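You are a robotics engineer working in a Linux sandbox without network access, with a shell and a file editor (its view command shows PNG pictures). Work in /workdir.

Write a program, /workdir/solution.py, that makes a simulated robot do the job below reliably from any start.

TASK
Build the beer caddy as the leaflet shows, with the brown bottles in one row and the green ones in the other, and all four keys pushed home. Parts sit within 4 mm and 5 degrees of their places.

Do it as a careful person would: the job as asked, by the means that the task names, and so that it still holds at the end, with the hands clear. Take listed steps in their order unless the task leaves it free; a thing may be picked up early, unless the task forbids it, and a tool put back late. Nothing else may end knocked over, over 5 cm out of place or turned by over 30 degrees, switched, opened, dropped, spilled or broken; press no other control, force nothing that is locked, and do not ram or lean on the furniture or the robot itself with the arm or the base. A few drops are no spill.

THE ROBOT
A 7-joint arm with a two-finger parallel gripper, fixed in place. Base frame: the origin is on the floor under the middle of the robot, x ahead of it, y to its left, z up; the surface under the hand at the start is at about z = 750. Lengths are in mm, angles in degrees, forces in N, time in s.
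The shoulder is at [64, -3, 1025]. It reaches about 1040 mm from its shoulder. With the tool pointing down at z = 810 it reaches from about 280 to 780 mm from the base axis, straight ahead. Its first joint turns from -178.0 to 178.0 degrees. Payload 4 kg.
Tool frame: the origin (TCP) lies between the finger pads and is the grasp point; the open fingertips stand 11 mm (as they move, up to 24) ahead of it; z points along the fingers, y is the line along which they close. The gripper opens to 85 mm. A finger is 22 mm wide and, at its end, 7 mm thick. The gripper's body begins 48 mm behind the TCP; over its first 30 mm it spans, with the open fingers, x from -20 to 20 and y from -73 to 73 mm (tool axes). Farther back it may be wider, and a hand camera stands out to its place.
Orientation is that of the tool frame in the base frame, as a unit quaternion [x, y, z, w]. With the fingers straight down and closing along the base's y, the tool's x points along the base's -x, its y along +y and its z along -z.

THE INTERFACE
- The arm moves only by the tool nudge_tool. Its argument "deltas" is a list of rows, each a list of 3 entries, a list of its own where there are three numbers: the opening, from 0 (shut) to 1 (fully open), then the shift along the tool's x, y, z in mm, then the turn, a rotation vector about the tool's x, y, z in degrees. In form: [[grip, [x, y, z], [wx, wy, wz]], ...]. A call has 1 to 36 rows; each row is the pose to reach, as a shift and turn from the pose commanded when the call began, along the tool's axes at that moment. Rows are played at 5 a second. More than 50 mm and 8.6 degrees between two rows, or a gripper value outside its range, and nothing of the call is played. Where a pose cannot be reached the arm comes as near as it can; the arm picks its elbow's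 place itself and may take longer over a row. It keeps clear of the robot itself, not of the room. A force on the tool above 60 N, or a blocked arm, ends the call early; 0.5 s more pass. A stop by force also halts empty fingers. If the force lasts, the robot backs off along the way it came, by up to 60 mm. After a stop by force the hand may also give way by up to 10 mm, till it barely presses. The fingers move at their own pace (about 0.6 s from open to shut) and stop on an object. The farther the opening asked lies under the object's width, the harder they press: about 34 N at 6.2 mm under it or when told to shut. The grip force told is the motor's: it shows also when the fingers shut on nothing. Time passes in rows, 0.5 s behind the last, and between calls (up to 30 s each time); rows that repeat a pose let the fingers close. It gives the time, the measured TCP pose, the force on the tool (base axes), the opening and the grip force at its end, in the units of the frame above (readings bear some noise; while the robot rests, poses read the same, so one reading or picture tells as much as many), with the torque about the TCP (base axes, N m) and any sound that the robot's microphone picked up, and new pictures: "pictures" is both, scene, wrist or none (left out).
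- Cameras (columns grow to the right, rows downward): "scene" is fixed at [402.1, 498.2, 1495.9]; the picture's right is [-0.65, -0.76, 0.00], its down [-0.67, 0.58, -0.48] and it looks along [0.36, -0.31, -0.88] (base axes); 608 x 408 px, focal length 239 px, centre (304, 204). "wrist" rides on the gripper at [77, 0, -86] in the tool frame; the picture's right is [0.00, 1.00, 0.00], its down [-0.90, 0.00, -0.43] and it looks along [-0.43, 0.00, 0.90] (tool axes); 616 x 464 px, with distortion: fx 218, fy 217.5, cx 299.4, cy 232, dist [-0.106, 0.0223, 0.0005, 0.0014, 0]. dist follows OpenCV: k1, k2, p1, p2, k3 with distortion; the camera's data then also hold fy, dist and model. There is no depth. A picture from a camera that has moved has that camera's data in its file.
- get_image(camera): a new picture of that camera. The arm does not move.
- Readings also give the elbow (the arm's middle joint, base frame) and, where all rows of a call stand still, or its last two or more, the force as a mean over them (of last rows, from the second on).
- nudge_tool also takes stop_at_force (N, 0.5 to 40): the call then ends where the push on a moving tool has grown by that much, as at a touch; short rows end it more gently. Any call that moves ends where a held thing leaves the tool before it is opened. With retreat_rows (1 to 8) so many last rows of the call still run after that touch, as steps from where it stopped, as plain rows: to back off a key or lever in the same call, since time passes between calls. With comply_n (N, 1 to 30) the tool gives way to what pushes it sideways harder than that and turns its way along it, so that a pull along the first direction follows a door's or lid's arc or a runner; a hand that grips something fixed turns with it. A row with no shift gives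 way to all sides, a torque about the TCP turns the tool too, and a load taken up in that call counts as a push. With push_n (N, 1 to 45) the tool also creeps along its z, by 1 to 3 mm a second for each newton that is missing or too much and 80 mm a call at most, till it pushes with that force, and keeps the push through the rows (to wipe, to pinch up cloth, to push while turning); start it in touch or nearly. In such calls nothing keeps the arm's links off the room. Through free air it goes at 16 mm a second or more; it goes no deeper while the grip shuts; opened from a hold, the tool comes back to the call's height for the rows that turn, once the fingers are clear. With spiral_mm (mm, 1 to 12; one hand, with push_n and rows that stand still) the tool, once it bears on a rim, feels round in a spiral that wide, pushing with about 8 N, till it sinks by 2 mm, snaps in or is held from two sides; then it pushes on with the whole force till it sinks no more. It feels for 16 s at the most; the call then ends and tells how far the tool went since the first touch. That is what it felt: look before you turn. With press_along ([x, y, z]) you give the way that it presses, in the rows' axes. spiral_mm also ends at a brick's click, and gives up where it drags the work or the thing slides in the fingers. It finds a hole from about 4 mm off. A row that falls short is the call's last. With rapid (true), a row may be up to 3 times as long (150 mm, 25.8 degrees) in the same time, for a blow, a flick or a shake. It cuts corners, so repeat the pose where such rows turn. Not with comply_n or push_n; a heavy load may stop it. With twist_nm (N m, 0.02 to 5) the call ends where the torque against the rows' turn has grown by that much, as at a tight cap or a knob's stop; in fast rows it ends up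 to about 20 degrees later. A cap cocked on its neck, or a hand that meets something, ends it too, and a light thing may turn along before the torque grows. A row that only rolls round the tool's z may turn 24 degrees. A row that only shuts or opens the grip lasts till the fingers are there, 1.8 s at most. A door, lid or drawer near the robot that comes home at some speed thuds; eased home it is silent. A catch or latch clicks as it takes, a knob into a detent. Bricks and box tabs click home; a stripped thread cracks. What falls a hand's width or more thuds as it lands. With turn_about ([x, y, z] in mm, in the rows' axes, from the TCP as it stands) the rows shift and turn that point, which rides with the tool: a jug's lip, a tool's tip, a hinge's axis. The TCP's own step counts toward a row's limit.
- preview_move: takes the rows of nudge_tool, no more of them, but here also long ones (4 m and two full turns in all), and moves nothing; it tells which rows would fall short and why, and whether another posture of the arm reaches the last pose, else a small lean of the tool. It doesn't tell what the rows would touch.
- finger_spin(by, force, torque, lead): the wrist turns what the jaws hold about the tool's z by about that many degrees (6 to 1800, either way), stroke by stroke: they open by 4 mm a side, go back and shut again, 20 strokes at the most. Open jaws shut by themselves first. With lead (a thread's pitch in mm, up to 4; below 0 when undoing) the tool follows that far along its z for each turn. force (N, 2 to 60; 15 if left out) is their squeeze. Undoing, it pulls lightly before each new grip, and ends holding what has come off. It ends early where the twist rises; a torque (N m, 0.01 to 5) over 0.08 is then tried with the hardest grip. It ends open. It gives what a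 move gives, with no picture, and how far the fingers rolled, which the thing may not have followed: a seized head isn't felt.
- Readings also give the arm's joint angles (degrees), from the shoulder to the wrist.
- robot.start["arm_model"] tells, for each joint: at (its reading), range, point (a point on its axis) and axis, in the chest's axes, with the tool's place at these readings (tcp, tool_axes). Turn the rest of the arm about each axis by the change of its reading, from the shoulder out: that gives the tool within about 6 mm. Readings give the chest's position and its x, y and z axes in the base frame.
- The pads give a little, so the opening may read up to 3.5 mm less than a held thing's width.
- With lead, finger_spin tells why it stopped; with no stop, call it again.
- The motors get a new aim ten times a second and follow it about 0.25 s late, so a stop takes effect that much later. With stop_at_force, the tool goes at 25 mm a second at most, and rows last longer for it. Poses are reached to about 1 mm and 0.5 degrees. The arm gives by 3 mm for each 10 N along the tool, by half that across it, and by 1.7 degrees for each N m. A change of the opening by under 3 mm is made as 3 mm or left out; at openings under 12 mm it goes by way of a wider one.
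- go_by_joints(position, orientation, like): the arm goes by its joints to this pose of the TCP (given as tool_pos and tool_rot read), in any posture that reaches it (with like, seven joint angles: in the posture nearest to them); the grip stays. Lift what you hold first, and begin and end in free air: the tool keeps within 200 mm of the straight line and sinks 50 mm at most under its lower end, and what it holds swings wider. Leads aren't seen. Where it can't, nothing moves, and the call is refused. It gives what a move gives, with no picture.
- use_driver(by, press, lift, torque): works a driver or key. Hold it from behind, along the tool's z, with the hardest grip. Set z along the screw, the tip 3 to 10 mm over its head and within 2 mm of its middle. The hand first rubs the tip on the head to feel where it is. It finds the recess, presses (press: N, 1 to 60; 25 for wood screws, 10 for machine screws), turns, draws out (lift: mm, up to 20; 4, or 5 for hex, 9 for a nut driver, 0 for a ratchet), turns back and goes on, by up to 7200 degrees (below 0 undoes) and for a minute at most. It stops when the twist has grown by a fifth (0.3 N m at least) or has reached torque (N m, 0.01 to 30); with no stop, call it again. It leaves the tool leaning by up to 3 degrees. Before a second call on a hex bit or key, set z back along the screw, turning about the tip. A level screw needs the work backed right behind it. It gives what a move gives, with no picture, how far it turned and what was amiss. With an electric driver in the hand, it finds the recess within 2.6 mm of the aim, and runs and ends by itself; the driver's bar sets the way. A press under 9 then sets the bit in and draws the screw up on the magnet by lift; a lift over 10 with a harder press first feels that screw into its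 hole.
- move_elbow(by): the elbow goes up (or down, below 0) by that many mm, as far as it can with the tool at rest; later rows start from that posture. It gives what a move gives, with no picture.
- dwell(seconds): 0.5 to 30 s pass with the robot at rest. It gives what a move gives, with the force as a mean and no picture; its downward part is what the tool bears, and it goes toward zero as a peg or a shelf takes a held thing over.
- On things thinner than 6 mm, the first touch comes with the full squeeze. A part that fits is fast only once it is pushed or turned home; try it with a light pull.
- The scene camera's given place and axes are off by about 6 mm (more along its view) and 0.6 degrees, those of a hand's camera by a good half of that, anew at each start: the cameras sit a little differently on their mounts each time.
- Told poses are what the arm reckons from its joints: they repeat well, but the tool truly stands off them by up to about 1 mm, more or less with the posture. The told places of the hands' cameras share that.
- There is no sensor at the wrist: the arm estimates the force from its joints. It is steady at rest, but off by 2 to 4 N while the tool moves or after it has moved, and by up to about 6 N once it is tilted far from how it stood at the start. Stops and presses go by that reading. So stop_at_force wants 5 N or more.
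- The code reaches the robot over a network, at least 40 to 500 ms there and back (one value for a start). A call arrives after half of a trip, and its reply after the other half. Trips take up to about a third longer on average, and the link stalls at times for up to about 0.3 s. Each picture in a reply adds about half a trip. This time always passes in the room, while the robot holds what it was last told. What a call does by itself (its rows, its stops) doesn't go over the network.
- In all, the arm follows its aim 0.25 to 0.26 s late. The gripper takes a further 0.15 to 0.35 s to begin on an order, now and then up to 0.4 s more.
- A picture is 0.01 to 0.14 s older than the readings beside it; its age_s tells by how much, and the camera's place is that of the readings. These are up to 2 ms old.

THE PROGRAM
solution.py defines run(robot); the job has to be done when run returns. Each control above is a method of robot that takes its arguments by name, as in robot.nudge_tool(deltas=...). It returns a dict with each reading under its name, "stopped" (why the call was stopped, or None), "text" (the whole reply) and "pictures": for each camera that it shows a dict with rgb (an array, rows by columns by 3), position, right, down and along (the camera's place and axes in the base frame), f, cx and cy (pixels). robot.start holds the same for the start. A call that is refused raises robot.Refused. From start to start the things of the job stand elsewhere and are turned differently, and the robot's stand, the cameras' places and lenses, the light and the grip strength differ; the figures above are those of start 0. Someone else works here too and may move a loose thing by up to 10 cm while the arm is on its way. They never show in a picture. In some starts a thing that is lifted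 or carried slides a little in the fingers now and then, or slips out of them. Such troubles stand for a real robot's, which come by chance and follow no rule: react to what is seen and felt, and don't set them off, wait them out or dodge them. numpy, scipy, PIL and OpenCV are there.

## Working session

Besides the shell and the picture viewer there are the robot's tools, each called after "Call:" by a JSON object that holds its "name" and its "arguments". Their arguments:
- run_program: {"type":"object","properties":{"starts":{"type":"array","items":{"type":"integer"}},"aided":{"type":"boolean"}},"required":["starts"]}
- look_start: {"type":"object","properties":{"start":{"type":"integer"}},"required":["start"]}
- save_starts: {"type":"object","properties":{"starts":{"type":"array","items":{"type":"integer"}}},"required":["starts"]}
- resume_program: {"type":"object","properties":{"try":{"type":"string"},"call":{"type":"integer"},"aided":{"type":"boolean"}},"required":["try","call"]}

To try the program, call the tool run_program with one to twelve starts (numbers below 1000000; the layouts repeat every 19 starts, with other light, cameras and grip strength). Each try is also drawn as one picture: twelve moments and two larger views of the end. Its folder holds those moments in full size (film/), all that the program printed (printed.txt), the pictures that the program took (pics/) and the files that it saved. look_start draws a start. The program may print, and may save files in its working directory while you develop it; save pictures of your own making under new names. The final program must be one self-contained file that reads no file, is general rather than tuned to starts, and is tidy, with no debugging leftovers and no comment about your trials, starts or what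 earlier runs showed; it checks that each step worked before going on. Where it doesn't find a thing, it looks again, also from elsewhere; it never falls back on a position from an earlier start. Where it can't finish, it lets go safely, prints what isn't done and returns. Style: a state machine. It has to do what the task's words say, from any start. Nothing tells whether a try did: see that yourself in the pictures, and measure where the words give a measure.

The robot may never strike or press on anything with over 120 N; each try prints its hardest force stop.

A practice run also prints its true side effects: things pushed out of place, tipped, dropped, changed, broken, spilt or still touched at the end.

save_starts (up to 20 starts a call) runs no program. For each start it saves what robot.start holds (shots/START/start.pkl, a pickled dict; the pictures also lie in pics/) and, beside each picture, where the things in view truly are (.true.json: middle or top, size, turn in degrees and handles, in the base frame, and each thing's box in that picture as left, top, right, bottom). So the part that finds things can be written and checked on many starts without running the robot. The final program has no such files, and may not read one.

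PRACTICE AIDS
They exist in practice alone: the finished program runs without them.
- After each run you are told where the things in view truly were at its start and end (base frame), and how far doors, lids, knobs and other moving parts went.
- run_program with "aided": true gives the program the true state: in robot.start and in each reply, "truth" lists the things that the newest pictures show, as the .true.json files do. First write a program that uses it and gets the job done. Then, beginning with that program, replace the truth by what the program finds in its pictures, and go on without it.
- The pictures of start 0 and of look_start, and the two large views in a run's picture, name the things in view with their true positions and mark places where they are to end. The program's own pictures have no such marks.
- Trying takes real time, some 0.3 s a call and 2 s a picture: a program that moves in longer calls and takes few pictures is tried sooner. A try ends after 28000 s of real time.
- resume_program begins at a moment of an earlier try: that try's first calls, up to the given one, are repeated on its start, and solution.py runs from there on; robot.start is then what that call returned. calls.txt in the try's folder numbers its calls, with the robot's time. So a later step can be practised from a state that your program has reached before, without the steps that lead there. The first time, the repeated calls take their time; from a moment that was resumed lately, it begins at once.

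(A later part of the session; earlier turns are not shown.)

View /workdir/v/a.png

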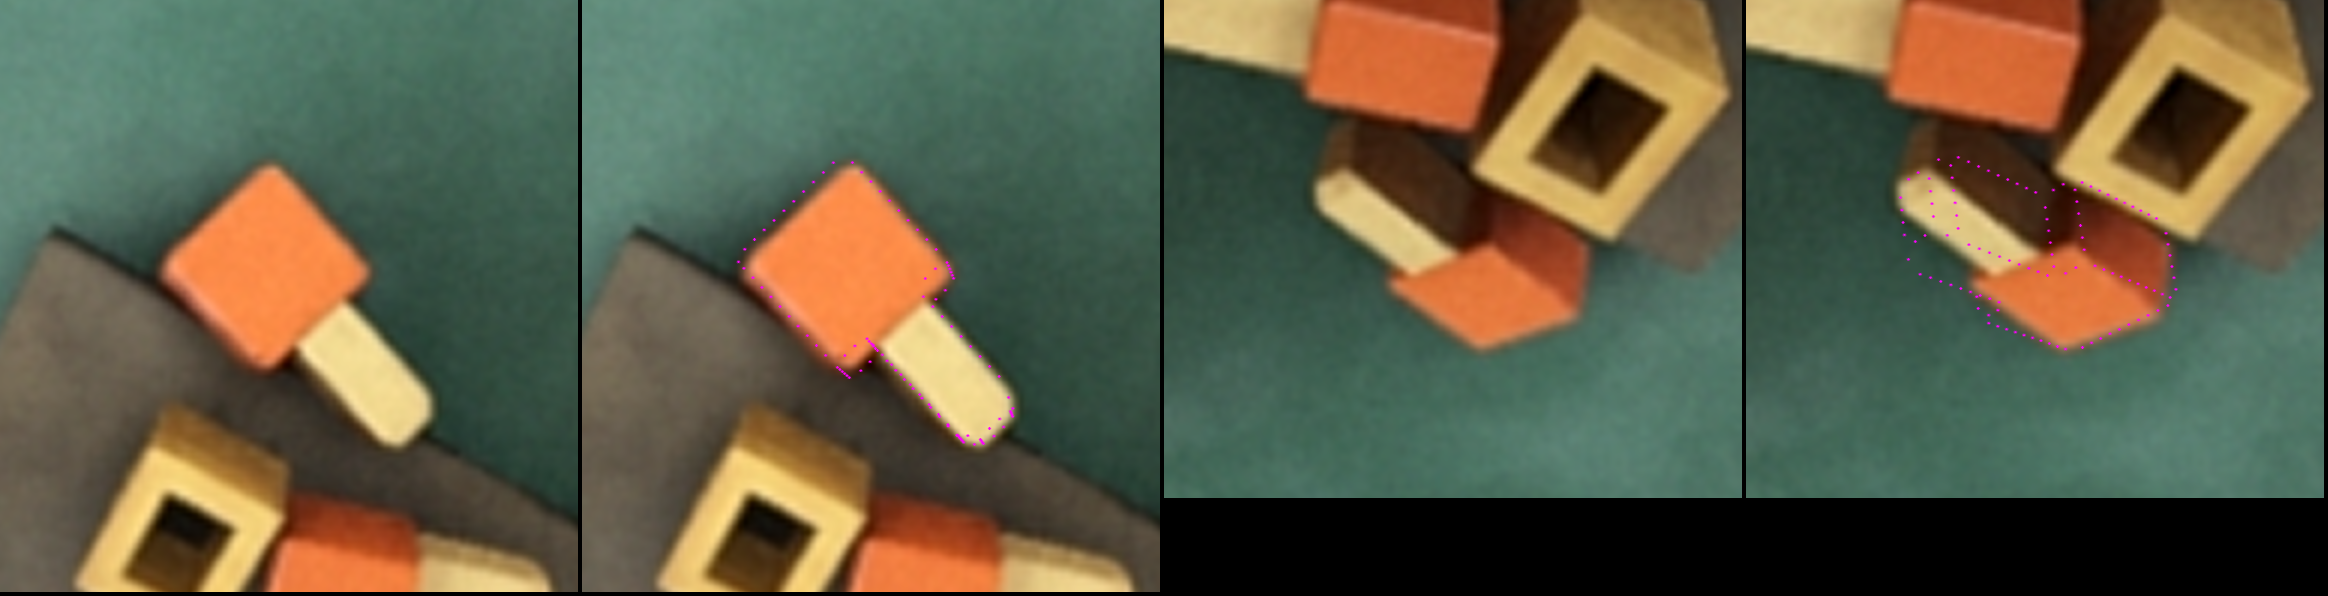

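```bash
cd /workdir; wc -l src/*.py; cat src/a_geom.py src/b_parts.py
```

```text
   225 src/a_geom.py
    97 src/b_parts.py
   234 src/c_view.py
   140 src/d_kinds.py
   430 src/e_find.py
   153 src/f_arm.py
   414 src/g_plan.py
   481 src/h_job.py
  2174 total
import copy
import functools
import itertools

import cv2
import numpy as np
from scipy import ndimage
from scipy.sparse import csgraph
from scipy.spatial import ConvexHull
from scipy.spatial.transform import Rotation

TABLE = 750.0
BOARD = 8.0
UP = np.array([0.0, 0.0, 1.0])


# ---------------------------------------------------------------- poses (4 x 4, mm, degrees)

def shift(x=0.0, y=0.0, z=0.0):
    T = np.eye(4)
    T[:3, 3] = x, y, z
    return T


def turn(x=0.0, y=0.0, z=0.0):
    T = np.eye(4)
    T[:3, :3] = cv2.Rodrigues(np.radians([x, y, z]))[0]
    return T


def inv(T):
    out = np.eye(4)
    out[:3, :3] = T[:3, :3].T
    out[:3, 3] = -T[:3, :3].T @ T[:3, 3]
    return out


def carry(T, points):
    return np.asarray(points, float) @ T[:3, :3].T + T[:3, 3]


def screw(v):
    return shift(*v[:3]) @ turn(*v[3:])


def unscrew(T):
    return np.r_[T[:3, 3], Rotation.from_matrix(T[:3, :3]).as_rotvec(degrees=True)]


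def flat(x, y, z, yaw):
    return shift(x, y, z) @ turn(z=yaw)


def yaw_of(T):
    return np.degrees(np.arctan2(T[1, 0], T[0, 0]))


def levelled(T):
    """The pose, standing on the table."""
    return flat(T[0, 3], T[1, 3], TABLE, yaw_of(T))


def tilt_of(T):
    return np.degrees(np.arccos(np.clip(T[2, 2], -1, 1)))


def bearing(v):
    return np.degrees(np.arctan2(v[1], v[0]))


def wrap(angle, period=360.0):
    return (angle + period / 2) % period - period / 2


def norm(v):
    return np.linalg.norm(v, axis=-1)


def ramp(x, zero, one):
    return np.clip((x - zero) / (one - zero), 0, 1)


def raised(T, dz):
    return shift(z=dz) @ T


def hand_pose(point, heading, pitch=0.0):
    """Fingers down, the camera behind them as seen along the heading; pitch swings them forward."""
    return shift(*point) @ turn(z=heading) @ turn(y=180.0 - pitch)


# ---------------------------------------------------------------- shapes

def box(xs, ys, zs):
    return np.array(list(itertools.product(xs, ys, zs)), float)


def plate(outline, thickness):
    """A convex outline in x and z, with its thickness along y."""
    return np.array([(x, y, z) for x, z in outline for y in (-thickness / 2, thickness / 2)], float)


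def mirrored(solids, axis):
    flip = np.ones(3)
    flip[axis] = -1
    return list(solids) + [s * flip for s in solids]


def circle(radius, z, count=12):
    angles = np.linspace(0, 2 * np.pi, count, endpoint=False)
    return np.c_[radius * np.cos(angles), radius * np.sin(angles), np.full(count, float(z))]


def hull_of(corners):
    """Face planes and edges of a convex solid."""
    equations = ConvexHull(corners).equations
    planes = equations[np.unique(np.round(equations, 4) + 0.0, axis=0, return_index=True)[1]]
    touching = np.abs(corners @ planes[:, :3].T + planes[:, 3]) < 1e-3
    edges = [(corners[i], corners[j]) for i, j in itertools.combinations(range(len(corners)), 2)
             if np.sum(touching[i] & touching[j]) >= 2 and norm(corners[i] - corners[j]) > 1e-3]
    return planes, edges


def skin(solid, spacing):
    """Points all over a convex solid's surface."""
    planes, edges = hull_of(solid)
    points = [np.linspace(a, b, int(norm(b - a) / spacing) + 2) for a, b in edges]
    for plane in planes:
        face = solid[np.abs(solid @ plane[:3] + plane[3]) < 1e-3]
        middle = face.mean(0)
        axes = np.linalg.svd(face - middle)[2][:2]
        steps = np.arange(-12, 13) * 2.0 * spacing
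        grid = middle + box(steps, steps, [0])[:, :2] @ axes
        points.append(grid[(grid @ planes[:, :3].T + planes[:, 3]).max(1) < 1e-3])
    return np.unique(np.round(np.vstack(points), 1), axis=0)


class Shape:
    """A union of convex solids."""

    def __init__(self, solids, spacing=3.0):
        self.solids, self.spacing = solids, spacing
        self.hulls = [hull_of(s) for s in solids]
        most = max(len(p) for p, _ in self.hulls)
        self.planes = np.array([p[np.arange(most) % len(p)] for p, _ in self.hulls])
        self.bounds = np.array([(s.min(0), s.max(0)) for s in solids])
        self.corners = np.vstack(solids)
        self.low, self.high = self.corners.min(0), self.corners.max(0)
        self.centre = (self.low + self.high) / 2
        self.radius = norm(self.high - self.low) / 2

    def surface(self):
        return np.vstack([skin(s, 3 * self.spacing) for s in self.solids])

    def creases(self):
        """Points along the edges that show, and the edges' directions there."""
        points, ways = [], []
        for a, b in (edge for _, edges in self.hulls for edge in edges):
            length = norm(b - a)
            if length < 3.5:
                continue
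            count = int((length - 2.5) / self.spacing) + 1
            way = (b - a) / length
            on_edge = (a + b) / 2 + (np.arange(count) - (count - 1) / 2)[:, None] * self.spacing * way
            u = np.cross(way, [0.3, 0.5, 0.81])
            u /= norm(u)
            ring = circle(0.2, 0, 24) @ np.array([u, np.cross(way, u), way])
            inside = self.heights((on_edge[:, None] + ring).reshape(-1, 3)).max(2).min(1) < 1e-6
            filled = inside.reshape(count, -1).mean(1)
            real = (np.abs(filled - 0.5) > 0.09) & (filled < 0.95)
            points.append(on_edge[real])
            ways.append(np.tile(way, (real.sum(), 1)))
        return np.vstack(points), np.vstack(ways)

    def edges(self, eye):
        return self.creases

    def heights(self, points):
        flat_planes = self.planes.reshape(-1, 4)
        return (points @ flat_planes[:, :3].T + flat_planes[:, 3]).reshape(len(points), *self.planes.shape[:2])

    def distance(self, points):
        """Distance from the shape, on the safe side; below 0 inside."""
        beyond = np.maximum(self.bounds[:, 0] - points[:, None], points[:, None] - self.bounds[:, 1])
        by_bounds, by_faces = norm(np.maximum(beyond, 0)), self.heights(points).max(2)
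        return np.where(by_faces > 0, np.maximum(by_bounds, by_faces), by_faces).min(1)

    def hides(self, eye, points, grow=-0.05):
        """Whether the shape lies between the eye and each point."""
        at_eye = self.heights(eye[None]) - grow
        slope = self.heights(points) - grow - at_eye
        slope[np.abs(slope) < 1e-9] = 1e-9
        crossing = -at_eye / slope
        enter = np.where(slope < 0, crossing, 0.0).max(2)
        leave = np.where(slope > 0, crossing, 1.0).min(2)
        return (np.maximum(enter, 0.0) < np.minimum(leave, 1.0)).any(1)


class Round(Shape):
    """A stack of cut cones (r0, z0, r1, z1) round the z axis, with some rims (r, z) that show as edges."""

    def __init__(self, cones, rims):
        super().__init__([np.vstack([circle(r0, z0), circle(r1, z1)]) for r0, z0, r1, z1 in cones], 4.0)
        self.cones, self.rims = np.array(cones, float), np.vstack([circle(r, z, 36) for r, z in rims])

    def edges(self, eye):
        points, ways = [self.rims], [np.cross(UP, self.rims) / norm(self.rims[:, :2])[:, None]]
        for r0, z0, r1, z1 in self.cones:
            slope = (r1 - r0) / (z1 - z0)
            facing = (r0 + slope * (eye[2] - z0)) / max(norm(eye[:2]), 1e-6)
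            if abs(facing) < 0.98 and z1 - z0 > 8:
                heights = np.arange(z0 + 3, z1 - 2, self.spacing)[:, None]
                for angle in np.arctan2(eye[1], eye[0]) + np.arccos(facing) * np.array([1, -1]):
                    out = np.array([np.cos(angle), np.sin(angle), 0])
                    points.append((r0 + slope * (heights - z0)) * out + heights * UP)
                    ways.append(np.tile((UP + slope * out) / np.hypot(1, slope), (len(heights), 1)))
        return np.vstack(points), np.vstack(ways)

    def distance(self, points):
        r, z = norm(points[:, :2])[:, None], points[:, 2:]
        r0, z0, r1, z1 = self.cones.T
        slope = (r1 - r0) / (z1 - z0)
        return np.maximum((r - r0 - slope * (z - z0)) / np.hypot(1, slope), np.maximum(z0 - z, z - z1)).min(1)


# ---------------------------------------------------------------- the parts
# Each part stands on its origin, with x along its length and z up.

def frame(xs, ys, zs, hole_xs, hole_ys):
    """A flat box with an upright hole."""
    return [box((xs[0], hole_xs[0]), ys, zs), box((hole_xs[1], xs[1]), ys, zs),
            box(hole_xs, (ys[0], hole_ys[0]), zs), box(hole_xs, (hole_ys[1], ys[1]), zs)]


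def tapered(x0, x1, ys, zs, bevel):
    return np.vstack([box([x0], ys, zs), box([x1], (ys[0] + bevel, ys[1] - bevel), (zs[0] + bevel, zs[1] - bevel))])


FLOOR = Shape(
    mirrored([box((-96, 96), (3.5, 62), (14, 26)), box((-96, 96), (44, 60), (0, 14))], 1)
    + [box((-96, 96), (-3.5, 3.5), (14, 21))]
    + mirrored(frame((96, 133), (-30, 30), (14, 26), (108, 123), (-5.5, 5.5))
               + [tapered(133, 136, (-30, 30), (14, 26), 2)], 0))

END = Shape(
    [box((-30.5, 30.5), (-6, 6), (0, 13.5)), box((-30.5, 30.5), (-6, 6), (26.5, 75))]
    + mirrored([box((30.5, 86), (-6, 6), (0, 75)),
                plate([(72.5, 75), (86, 75), (86, 115), (74.5, 115), (72.5, 113)], 12),
                plate([(0, 75), (62.5, 75), (62.5, 113), (60.5, 115), (0, 115)], 12),
                plate([(11.5, 115), (56, 115), (27, 260), (19, 268), (11.5, 268)], 12)], 0)
    + [box((-11.5, 11.5), (-6, 6), (115, 237.6)), box((-11.5, 11.5), (-6, 6), (254.6, 268))])
SIDE = Shape([box((-122, 122), (-4.5, 4.5), (40, 80)), box((-95.5, 95.5), (-4.5, 4.5), (0, 40))]
             + mirrored([box((108.5, 122), (-4.5, 4.5), (0, 40))], 0))
LONG = Shape([np.vstack([box((-95, 95), (-3, 3), (3, 35)), box((-93, 93), (-1.5, 1.5), [0])]),
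              plate([(-28.5, 35), (28.5, 35), (28.5, 63), (26.5, 65), (-26.5, 65), (-28.5, 63)], 6)]
             + mirrored([plate([(35.5, 35), (95, 35), (95, 65), (37.5, 65), (35.5, 63)], 6)], 0))
SHORT = Shape([box((-62, 62), (-3, 3), (30, 60))]
              + mirrored([plate([(3.5, 30), (62, 30), (62, 2), (60, 0), (5.5, 0), (3.5, 2)], 6)], 0))
HANDLE = Shape([box((-108, 108), (-11, 11), (0, 16))]
               + mirrored([box((108, 123), (5.5, 11), (0, 16)), box((108, 123), (-11, -5.5), (0, 16)),
                           box((123, 133), (-11, 11), (0, 16)), tapered(133, 136, (-11, 11), (0, 16), 2)], 0))
KEY = Shape([np.vstack([box((-7, 7), (-5, 5), (2.5, 22)), box((-5, 5), (-3, 3), [0])]),
             box((-7, 7), (-11, 11), (22, 44))], 2.0)
BOTTLE = Round([(27.6, 0, 27.6, 105), (27.6, 105, 13, 150), (13, 150, 13, 186), (14, 186, 14, 191)],
               [(27.6, 0), (14, 191)])
LABELLED_BOTTLE = Round(BOTTLE.cones, [(27.6, 0), (27.6, 34), (27.6, 91)])

RACK_PITCH = 44.0
RACK = Shape([box((-158, 158), (-196, 66), (-BOARD, 0))]
             + [box((x - reach, x + reach), (RACK_PITCH * row + side * (half + 0.5), RACK_PITCH * row + side * (half + 8.5)),
                    (0, 22))
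                for x, row, half, reach in ((-80, 1, 3, 45), (80, 1, 3, 45), (0, 0, 3, 65), (0, -1, 4.5, 65),
                                            (0, -2, 4.5, 65), (0, -3, 6, 65), (0, -4, 6, 65)) for side in (1, -1)])
SOCKETS = np.array([(x, -54.0, 0.0) for x in (-120, -40, 40, 120)])
SOCKET_TOP = 24.0
TRAY = Shape([box((-158, 158), (-80, 190), (-BOARD, 0))]
             + [box((x - 11.5, x + 11.5), (y - 14, y + 14), (0, SOCKET_TOP)) for x, y, _ in SOCKETS]
             + mirrored([box((65, 75), (-19, 19), (0, 12))] + mirrored([box((65, 75), (11.5, 19), (12, 26))], 1), 0))
LEAFLET_SLOPE = 0.65
LEAFLET = Shape([box((-213, 213), (-3, 200), (0, 6)),
                 np.vstack([box((-213, 213), (-3, 170), [0]), box((-213, 213), (158, 170), [252])])])
PEDESTAL = Shape([box((-150, 150), (-110, 110), (0, 1100))])


# ---------------------------------------------------------------- the hand (tool frame)

def fingertip(opening):
    """How far the fingertips stand ahead of the TCP."""
    return -32.8 + np.sqrt(57.5 ** 2 - (opening / 2 - 5.5) ** 2)


def link(a, b, radius, half_width):
    """A bar between two points in y and z."""
    ends = np.vstack([circle(radius, 0, 6)[:, :2] + end for end in (a, b)])
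    return np.array([(x, y, z) for x in (-half_width, half_width) for y, z in ends[ConvexHull(ends).vertices]])


WRIST = Shape([box((-20, 20), (-22, 22), (-78, -49)), np.vstack([box((-20, 20), (-38, 38), (-78, -64)), circle(38, -104, 8)]),
               np.vstack([circle(39, -104, 8), circle(39, -230, 8)]),
               np.vstack([circle(41, -230, 8), circle(60, -290, 8), circle(60, -365, 8)]),
               box((-53, -30), (-16, 16), (-118, -84)), box((35, 80), (-45, 45), (-170, -135)),
               box((35, 98), (-13, 13), (-135, -105)), box((65, 98), (-13, 13), (-105, -83))], 4.0)


@functools.lru_cache(maxsize=None)
def fingers(opening):
    half, tip = opening / 2, fingertip(opening)
    swing = np.radians(33.2) - np.arcsin((half - 5.5) / 57.5)
    knuckle = 30.6 + 31.7 * np.cos(swing), -83.5 + 31.7 * np.sin(swing)
    inner, outer = (half + 7.5, tip - 44.5), (half + 25.5, tip - 51)
    return Shape(mirrored([box((-11, 11), (half, half + 7.5), (tip - 38, tip)),
                           np.vstack([box((-8, 8), (half + 7, half + 12), [tip - 6]),
                                      box((-8, 8), (half + 7, half + 14), [tip - 38])]),
                           link(inner, outer, 7, 13), link((13.2, -77.5), inner, 6, 18.5),
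                           link(knuckle, outer, 7, 13.5), link((30.6, -83.5), knuckle, 7, 13.5)], 1), 2.0)


@functools.lru_cache(maxsize=None)
def hand_points(opening):
    return np.vstack([fingers(opening).surface, WRIST.surface])
```

```bash
cd /workdir; cat src/c_view.py src/d_kinds.py
```

```text
# ---------------------------------------------------------------- pictures

class Camera:
    """What all pictures of a camera share: its place on the hand, the correction of its told pose, its white balance."""

    def __init__(self):
        self.place, self.mount, self.gains = np.eye(4), np.eye(4), np.ones(3, np.float32)


class View:
    """One picture with its place, and with the hand's pose and opening at that time."""

    def __init__(self, picture, camera, tool, opening):
        self.rgb = np.asarray(picture["rgb"])[..., :3].astype(np.float32)
        u, _, vt = np.linalg.svd(np.array([picture["right"], picture["down"], picture["along"]], float).T)
        self.told = shift(*picture["position"])
        self.told[:3, :3] = u @ vt
        self.camera, self.tool, self.opening = camera, tool, int(round(opening))
        self.focal = np.array([picture["f"], picture.get("fy", picture["f"])], float)
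        self.middle = np.array([picture["cx"], picture["cy"]], float)
        self.lens = np.array(picture.get("dist", np.zeros(5)), float)

    @property
    def pose(self):
        return self.told @ self.camera.mount

    @property
    def eye(self):
        return self.pose[:3, 3]

    def pixels(self, points, pose=None):
        local = carry(inv(self.pose if pose is None else pose), points)
        depth = np.maximum(local[..., 2], 1e-3)
        x, y = local[..., 0] / depth, local[..., 1] / depth
        r2 = np.minimum(x * x + y * y, 9.0)
        k1, k2, p1, p2, k3 = self.lens
        radial = 1 + r2 * (k1 + r2 * (k2 + r2 * k3))
        bent = np.stack([x * radial + 2 * p1 * x * y + p2 * (r2 + 2 * x * x),
                         y * radial + p1 * (r2 + 2 * y * y) + 2 * p2 * x * y], -1)
        return np.clip(bent * self.focal + self.middle, -1e4, 1e4)

    def rays(self, pixels):
        matrix = np.array([[self.focal[0], 0, self.middle[0]], [0, self.focal[1], self.middle[1]], [0, 0, 1]])
        ideal = cv2.undistortPointsIter(np.asarray(pixels, float).reshape(-1, 1, 2), matrix, self.lens, None, None,
                                        (cv2.TERM_CRITERIA_COUNT, 20, 0))[:, 0]
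        rays = np.c_[ideal, np.ones(len(ideal))] @ self.pose[:3, :3].T
        return rays / norm(rays)[:, None]

    def on_level(self, pixels, z):
        rays = self.rays(pixels)
        return self.eye + rays * ((z - self.eye[2]) / np.minimum(rays[:, 2], -1e-3))[:, None]

    def frames(self, pixels, border=3):
        height, width = self.rgb.shape[:2]
        return ((pixels >= border) & (pixels <= (width - 1 - border, height - 1 - border))).all(-1)

    def around(self, solids):
        """A mask that is 0 on some convex solids, and 1 elsewhere."""
        mask = np.ones(self.rgb.shape[:2], np.uint8)
        for solid in solids:
            points = np.linspace(solid[:, None], solid, 7).reshape(-1, 3)
            points = points[(points - self.eye) @ self.pose[:3, 2] > 0.2 * norm(points - self.eye)]
            if len(points):
                cv2.fillConvexPoly(mask, cv2.convexHull(np.round(self.pixels(points)).astype(np.int32)), 0)
        return cv2.erode(mask, np.ones((4, 4)), borderValue=0).astype(np.float32)

    def unmasked(self):
        return self.around([carry(self.tool, solid) for solid in fingers(self.opening).solids + WRIST.solids[:2]])

    def ignoring(self, bodies):
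        """This view with the bodies masked, as the hand is."""
        view = copy.copy(self)
        view.colours = self.colours
        view.unmasked = self.unmasked * self.around([carry(T, solid) for shape, T in bodies for solid in shape.solids])
        return view

    def colours(self):
        """For each material, how much each pixel looks like it."""
        red, green, blue = np.log(cv2.GaussianBlur(self.rgb, (3, 3), 0.5) * self.camera.gains + 6).transpose(2, 0, 1)
        warm, cool, light = red - green, blue - green, red - np.log(120.0)
        plain = ramp(warm, -0.16, -0.07) * ramp(warm, 0.47, 0.35)
        found = {
            "table": ramp(warm, -0.06, -0.14) * ramp(cool, -0.48, -0.38),
            "paint": ramp(warm, -0.1, -0.25) * ramp(cool, -0.48, -0.38),
            "wood": plain * ramp(light, -0.1, 0.25) * ramp(cool, -0.15, -0.32) * ramp(cool, -1.05, -0.85),
            "bright": plain * ramp(light, -0.05, 0.3) * ramp(cool, -1.05, -0.85),
            "white": ramp(np.abs(warm), 0.16, 0.09) * ramp(cool, -0.26, -0.16) * ramp(light, -0.5, -0.15),
            "board": ramp(warm, 0.0, 0.07) * ramp(warm, 0.32, 0.22) * ramp(light, 0.3, 0.0) * ramp(cool, -0.42, -0.32),
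            "walnut": ramp(warm, 0.14, 0.24) * ramp(warm, 0.55, 0.42) * ramp(light, 0.45, 0.2) * ramp(cool, -0.55, -0.42),
            "orange": ramp(warm + 0.5 * cool, 0.08, 0.22)
            * np.maximum(ramp(light + 0.6 * warm, 0.3, 0.65), ramp(warm, 0.45, 0.65)),
            "gold": ramp(cool, -0.65, -0.9) * ramp(warm, -0.02, 0.08) * ramp(warm, 0.55, 0.43),
            "brown": ramp(warm, 0.0, 0.4) * ramp(light + 0.6 * warm, 0.65, 0.3),
            "green": ramp(warm, -0.12, -0.28) * ramp(cool, -0.3, -0.48)}
        found["amber"] = np.maximum(found["brown"], found["gold"])
        found["pale ale"] = np.maximum(found["green"], 0.4 * found["white"])
        found["shank"] = np.maximum.reduce([found["bright"] * ramp(cool, -0.05, -0.2), 0.5 * found["orange"],
                                            0.8 * ramp(warm + cool, -0.15, -0.28) * plain])
        return {name: np.round(255 * image).astype(np.uint8) for name, image in found.items()}

    def tint(self, colour, pixels):
        return sample(self.colours[colour], pixels) / np.float32(255)

    def sees(self, points, things=()):
        """Which points are in the picture, and neither behind the hand nor behind one of the things."""
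        pixels = self.pixels(points)
        seen = self.frames(pixels) & (sample(self.unmasked, pixels) > 0.9)
        for shape, T in things:
            back = inv(T)
            which = np.flatnonzero(seen)
            eye, local = carry(back, self.eye), carry(back, points[which])
            ray = local - eye
            nearest = np.clip(ray @ (shape.centre - eye) / np.sum(ray * ray, 1), 0, 1)
            near = norm(eye + ray * nearest[:, None] - shape.centre) < shape.radius + 3
            if near.any():
                seen[which[near][shape.hides(eye, local[near])]] = False
        return seen


def sample(image, pixels):
    """The image at an array of pixels."""
    count = pixels.size // 2
    table = np.zeros((-(-count // 256) * 256 + 256, 2), np.float32)
    table[:count] = pixels.reshape(-1, 2)
    values = cv2.remap(image, table.reshape(-1, 256, 2), None, cv2.INTER_LINEAR, borderMode=cv2.BORDER_REPLICATE)
    return values.reshape(len(table), -1)[:count].reshape(pixels.shape[:-1] + image.shape[2:])


def balance(views):
    """Sets the camera's white balance by the table's green."""
    spots = box(np.arange(280, 900, 15), np.arange(-600, 600, 15), [TABLE])
    seen = np.vstack([sample(view.rgb, view.pixels(spots[view.sees(spots)])) for view in views]) + 6
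    tints = np.log(seen / seen[:, 1:2])
    green = (tints[:, 0] < -0.08) & (tints[:, 2] > -0.5) & (tints[:, 2] < 0.15)
    if green.mean() > 0.1:
        views[0].camera.gains = np.exp((-0.24, 0, -0.18) - np.median(tints[green], 0)).astype(np.float32)


def evidence(views, colour, points, doubt=0.05):
    """How much the points look like a material, as a mean over the views that show them."""
    total, weight = 0.0, doubt
    for view in views:
        pixels, ray = view.pixels(points), view.eye - points
        steep = np.maximum(ray[..., 2] ** 2 / np.sum(ray * ray, -1), 0.3)
        shown = sample(view.unmasked, pixels) * steep
        total, weight = total + shown * view.tint(colour, pixels), weight + shown
    return total / weight


def find_edges(view, points, ways, reach):
    """For model edge points: the nearby picture edge, the direction across it, and its contrast."""
    at = view.pixels(points)
    along = view.pixels(points + 0.5 * ways) - at
    along /= np.maximum(norm(along), 1e-9)[:, None]
    across = along[:, ::-1] * (1, -1)
    steps = np.arange(-reach - 2.0, reach + 2.01, 0.5)
    line = at[:, None] + steps[None, :, None] * across[:, None]
    profile = sum(sample(view.rgb, line + k * along[:, None]) for k in (-1.0, 0.0, 1.0)) / 3
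    slope = norm(ndimage.gaussian_filter1d(profile, 1.3, axis=1, order=1, mode="nearest")) * 2
    inner = slope[:, 1:-1]
    peaks = (inner >= slope[:, :-2]) & (inner > slope[:, 2:]) & (np.abs(steps[1:-1]) <= reach)
    merit = np.sqrt(inner) * peaks * np.exp(-(steps[1:-1] / reach) ** 2)
    best = merit.argmax(1) + 1
    rows = np.arange(len(at))
    before, top, after = slope[rows, best - 1], slope[rows, best], slope[rows, best + 1]
    offset = steps[best] + 0.25 * np.clip((after - before) / np.maximum(2 * top - before - after, 1e-6), -1, 1)
    return at + offset[:, None] * across, across, top * (merit.max(1) > 0)


class Fit:
    """The outcome of fitting: values, how many edge points of the leading things the pictures bear out (as a share
    and as a count), that share for the other things (support), and a merit by which fits of the same things compare."""

    def __init__(self, values, borne_out, leading, ways):
        self.values, self.borne_out, self.ways = values, borne_out, ways
        self.count = int(np.sum(borne_out & leading))
        self.share = self.count / max(leading.sum(), 1)
        self.support = (np.sum(borne_out & ~leading) + 20) / (np.sum(~leading) + 30)
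        self.merit = np.sum((borne_out - 0.4) * (1 + leading))


def fit_edges(views, layout, leeway, reaches=(6, 4, 3, 2, 2), others=(), mount=None, start=None, group=1):
    """Finds the values for which the things of layout(values, view) lie best on the pictures' edges.

    leeway is how far each value is expected to be from 0; mount(values) may give the camera's correction. The
    first `group` things are those whose agreement is counted.
    """
    leeway = np.asarray(leeway, float)
    values = np.zeros(len(leeway)) if start is None else np.array(start, float)
    borne_out, leading, directions = np.zeros(0, bool), np.zeros(0, bool), np.zeros((0, 3))
    for reach in reaches:
        if mount:
            views[0].camera.mount = mount(values)
        matches, turned = [], []
        for view in views:
            things = layout(values, view)
            for index, (shape, T) in enumerate(things):
                points, ways = shape.edges(carry(inv(T), view.eye))
                seen = view.sees(carry(T, points), list(things) + list(others))
                if seen.any():
                    found = find_edges(view, carry(T, points[seen]), ways[seen] @ T[:3, :3].T, reach)
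                    matches.append((view, index, points[seen], *found))
                    turned.append(ways[seen] @ T[:3, :3].T)
        if not matches:
            break

        def misses(trial):
            placed = {view: layout(trial, view) for view in views}
            correction = mount(trial) if mount else None
            return np.concatenate([
                np.sum((view.pixels(carry(placed[view][index][1], points),
                                    None if correction is None else view.told @ correction) - target) * across, 1)
                for view, index, points, target, across, _ in matches])

        contrast = np.concatenate([m[-1] for m in matches])
        trust = np.clip((contrast - 3.0) / 15.0, 0, 1)
        base = misses(values)
        slopes = np.array([(misses(values + 0.01 * e) - base) / 0.01 for e in np.eye(len(values))]).T
        step = np.zeros(len(values))
        for scale in np.geomspace(reach / 1.5, max(0.4, reach / 5), 5):
            weight = trust / (1 + ((base + slopes @ step) / scale) ** 2) ** 2
            normal = (slopes.T * weight) @ slopes + np.diag(1 / leeway ** 2)
            step = -np.linalg.solve(normal, slopes.T @ (weight * base) + values / leeway ** 2)
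        values = values + step
        borne_out = (np.abs(base + slopes @ step) < 0.8) & (contrast > 5.0)
        leading = np.concatenate([np.full(len(m[2]), m[1] < group) for m in matches])
        directions = np.vstack(turned)
    if mount:
        views[0].camera.mount = mount(values)
    return Fit(values, borne_out, leading, directions)


# ---------------------------------------------------------------- kinds of parts, and the world

class Kind:
    """A sort of part: its shape, points (colour, points) by which it is known, and the turns that leave it the same."""

    def __init__(self, name, shape, marks, spins=(0, 180)):
        self.name, self.shape, self.marks = name, shape, marks
        self.symmetries = [turn(z=spin) for spin in spins]
        self.grasps = []


def bottle_kind(name, glass, cap):
    body = np.vstack([circle(r, z, 6) for r, z in ((23, 8), (23, 55), (23, 100), (14, 130), (9, 160), (9, 178))])
    return Kind(name, BOTTLE, [(glass, body), (cap, circle(10, 190, 8))], range(0, 360, 15))


floor_kind = Kind("floor", FLOOR, [("wood", np.vstack([box((-90, -30, 30, 90), (-56, -20, 20, 56), [25]),
                                                       box((-130, 130), (-24, 24), [25])]))])
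end_kind = Kind("end", END, [("bright", np.vstack([box((-78, -45, 45, 78), [0], (40, 68)), box((-45, 45), [0], [130]),
                                                   box((-28, 0, 28), [0], (170, 215)), box((-18, 18), [0], [258])]))])
side_kind = Kind("side", SIDE, [("paint", box((-116, -88, 88, 116), [0], (46, 60, 76)))])
long_kind = Kind("long divider", LONG, [("bright", box((-90, -65, -45, -20, 20, 45, 65, 90), [0], (40, 61)))])
short_kind = Kind("short divider", SHORT, [("bright", box((-57, -35, -12, 12, 35, 57), [0], (36, 56)))])
handle_kind = Kind("handle", HANDLE, [("walnut", box((-130, -95, -55, -20, 20, 55, 95, 130), (-7, 7), [13]))])
key_kind = Kind("key", KEY, [("orange", box((-4, 4), (-7, 7), (26, 40)))])
brown_kind = bottle_kind("brown bottle", "amber", "gold")
green_kind = bottle_kind("green bottle", "pale ale", "white")
BOTTLES = (brown_kind, green_kind)

RACK_SLOTS = ([(short_kind, shift(x, RACK_PITCH)) for x in (-80, 80)]
              + [(kind, shift(y=-RACK_PITCH * row))
                 for row, kind in enumerate((long_kind, side_kind, side_kind, end_kind, end_kind))])
HANDLE_REST = shift(z=12)


class Grasp:
    """The tool's pose in a part's frame, given by the middle of the fingertips. A rough one serves for stopovers only."""

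    def __init__(self, tip, heading, pitch, width, cost, gap=8.0, rough=False):
        self.hold = hand_pose(tip, heading, pitch) @ shift(z=-fingertip(width))
        self.width, self.cost, self.rough = width, cost, rough
        self.opening = int(min(width + 2 * gap, 85))


def edge_grasps(z, width, xs, gap=8.0):
    """Grasps of a panel's top edge. From the first of the places along it, the camera sees the panel's corners best."""
    return [Grasp((x, 0, z), 0, pitch, width, abs(x - xs[0]) / 20 + abs(pitch) / 12, gap) for x in xs for pitch in PITCHES]


def key_grasps():
    """Grasps across either side of the head: in its middle, keeping off the planes of one face and of the shoulder,
    and rough ones for a key that lies in a tight spot."""
    grasps = []

    def add(out, z, lean, cost, gap=6.0, rough=False):
        tip = carry(turn(z=heading), (out, 0, z))
        grasps.append(Grasp(tip, heading + 180, lean, width, cost, gap, rough))
        grasps.append(Grasp(tip, heading, -lean, width, cost + 0.2, gap, rough))

    for heading, width, half in ((0, 22, 7), (90, 14, 11)):
        for lean in (0, 15, 25, 32, 40, 50, 60, 70, 80, 90):
            sin, cos = np.sin(np.radians(lean)), np.cos(np.radians(lean))
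            add(2.5 - half + 11 * cos, 24.5 + 11 * sin, lean, 0.6)
            if lean < 45:
                add(-7 * sin, 33 - 7 * cos, lean, 0.0)
        for lean, z, gap in itertools.product((70, 90, 105, 120), (26, 33, 40), (6, 3.5)):
            for above in (2.5, 9.5 if half == 7 else 12.5):
                out = above - half + 11 * abs(np.cos(np.radians(lean)))
                add(out, z, lean, 2 + abs(z - 33) / 10 + (6 - gap) / 2 + above / 8, gap, True)
    return grasps


PITCHES = (0, 12, -12, 24, -24, 36, -36)
floor_kind.grasps = [Grasp((x + 12 * np.sin(np.radians(pitch)), 0, 10), 0, pitch, 60, abs(pitch) / 15)
                     for x in (-117, 117) for pitch in PITCHES]
end_kind.grasps = [Grasp((x + 19 * np.sin(np.radians(pitch)), 0, z - 19 * np.cos(np.radians(pitch))), 0, pitch, 12,
                         abs(pitch) / 15 + cost) for x, z, cost in ((0, 249, 0), (-13, 255, 1), (13, 255, 1)) for pitch in PITCHES]
side_kind.grasps = edge_grasps(52, 9, (62, 0))
long_kind.grasps = edge_grasps(41, 6, (0, 15, -15))
short_kind.grasps = edge_grasps(38, 6, (-19, 19), 5.0)
BEHIND_MIDDLE = [Grasp((-28 + pitch / 5, 0, -1), 0, pitch, 22, abs(pitch - 24) / 5) for pitch in (0, 12, 18, 24, 30)]
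NEAR_TIP = [Grasp((x, 0, -1), 0, 0, 22, cost) for x, cost in ((-70, 0), (70, 0.5))]
handle_kind.grasps = BEHIND_MIDDLE + NEAR_TIP
key_kind.grasps = key_grasps()
brown_kind.grasps = green_kind.grasps = (
    [Grasp((14 * np.sin(np.radians(pitch)), 0, 176 - 14 * np.cos(np.radians(pitch))), 0, pitch, 28, cost, 12)
     for pitch, cost in ((12, 0), (0, 0.6), (24, 0.8), (36, 1.8), (-12, 3))]
    + [Grasp((-12 * np.sin(np.radians(lean)), 0, 78 - 12 * np.cos(np.radians(lean))), 0, -lean, 55, 3, 12)
       for lean in (60, 75, 90, 105, 120)])


class Thing:
    """A part and where it is; once built in, `seat` is its pose on the caddy's floor."""

    def __init__(self, kind, pose):
        self.kind, self.shape, self.pose, self.seat = kind, kind.shape, pose, None

    @property
    def middle(self):
        return carry(self.pose, self.shape.centre)


def swayed(seat, sway):
    """A seat on the caddy's floor, when the handle and its keys stand `sway` off the middle."""
    return shift(x=sway) @ seat if seat[2, 3] > 200 else seat


class World:
    def __init__(self):
        self.rack = self.tray = self.leaflet = self.floor = self.site = self.table = None
        self.things, self.sway = [], 0.0

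    def fixtures(self):
        found = [(RACK, self.rack), (TRAY, self.tray), (LEAFLET, self.leaflet), (PEDESTAL, np.eye(4))]
        return [(shape, T) for shape, T in found if T is not None]

    def bodies(self, without=()):
        return self.fixtures() + [(t.shape, t.pose) for t in self.things if t not in without]

    def loose(self, kind=None):
        return [t for t in self.things if t.seat is None and kind in (None, t.kind)]

    def built(self, kind=None):
        return [t for t in self.things if t.seat is not None and kind in (None, t.kind)]

    def set_caddy(self, pose, sway=None):
        self.sway = self.sway if sway is None else sway
        for thing in self.built():
            thing.pose = pose @ swayed(thing.seat, self.sway)

    def ground(self, point):
        """The height of the table or board under a point."""
        for shape, T in ((RACK, self.rack), (TRAY, self.tray)):
            if T is not None:
                local = carry(inv(T), point)[:2]
                if np.all((local > shape.low[:2]) & (local < shape.high[:2])):
                    return TABLE + BOARD
        return TABLE
```

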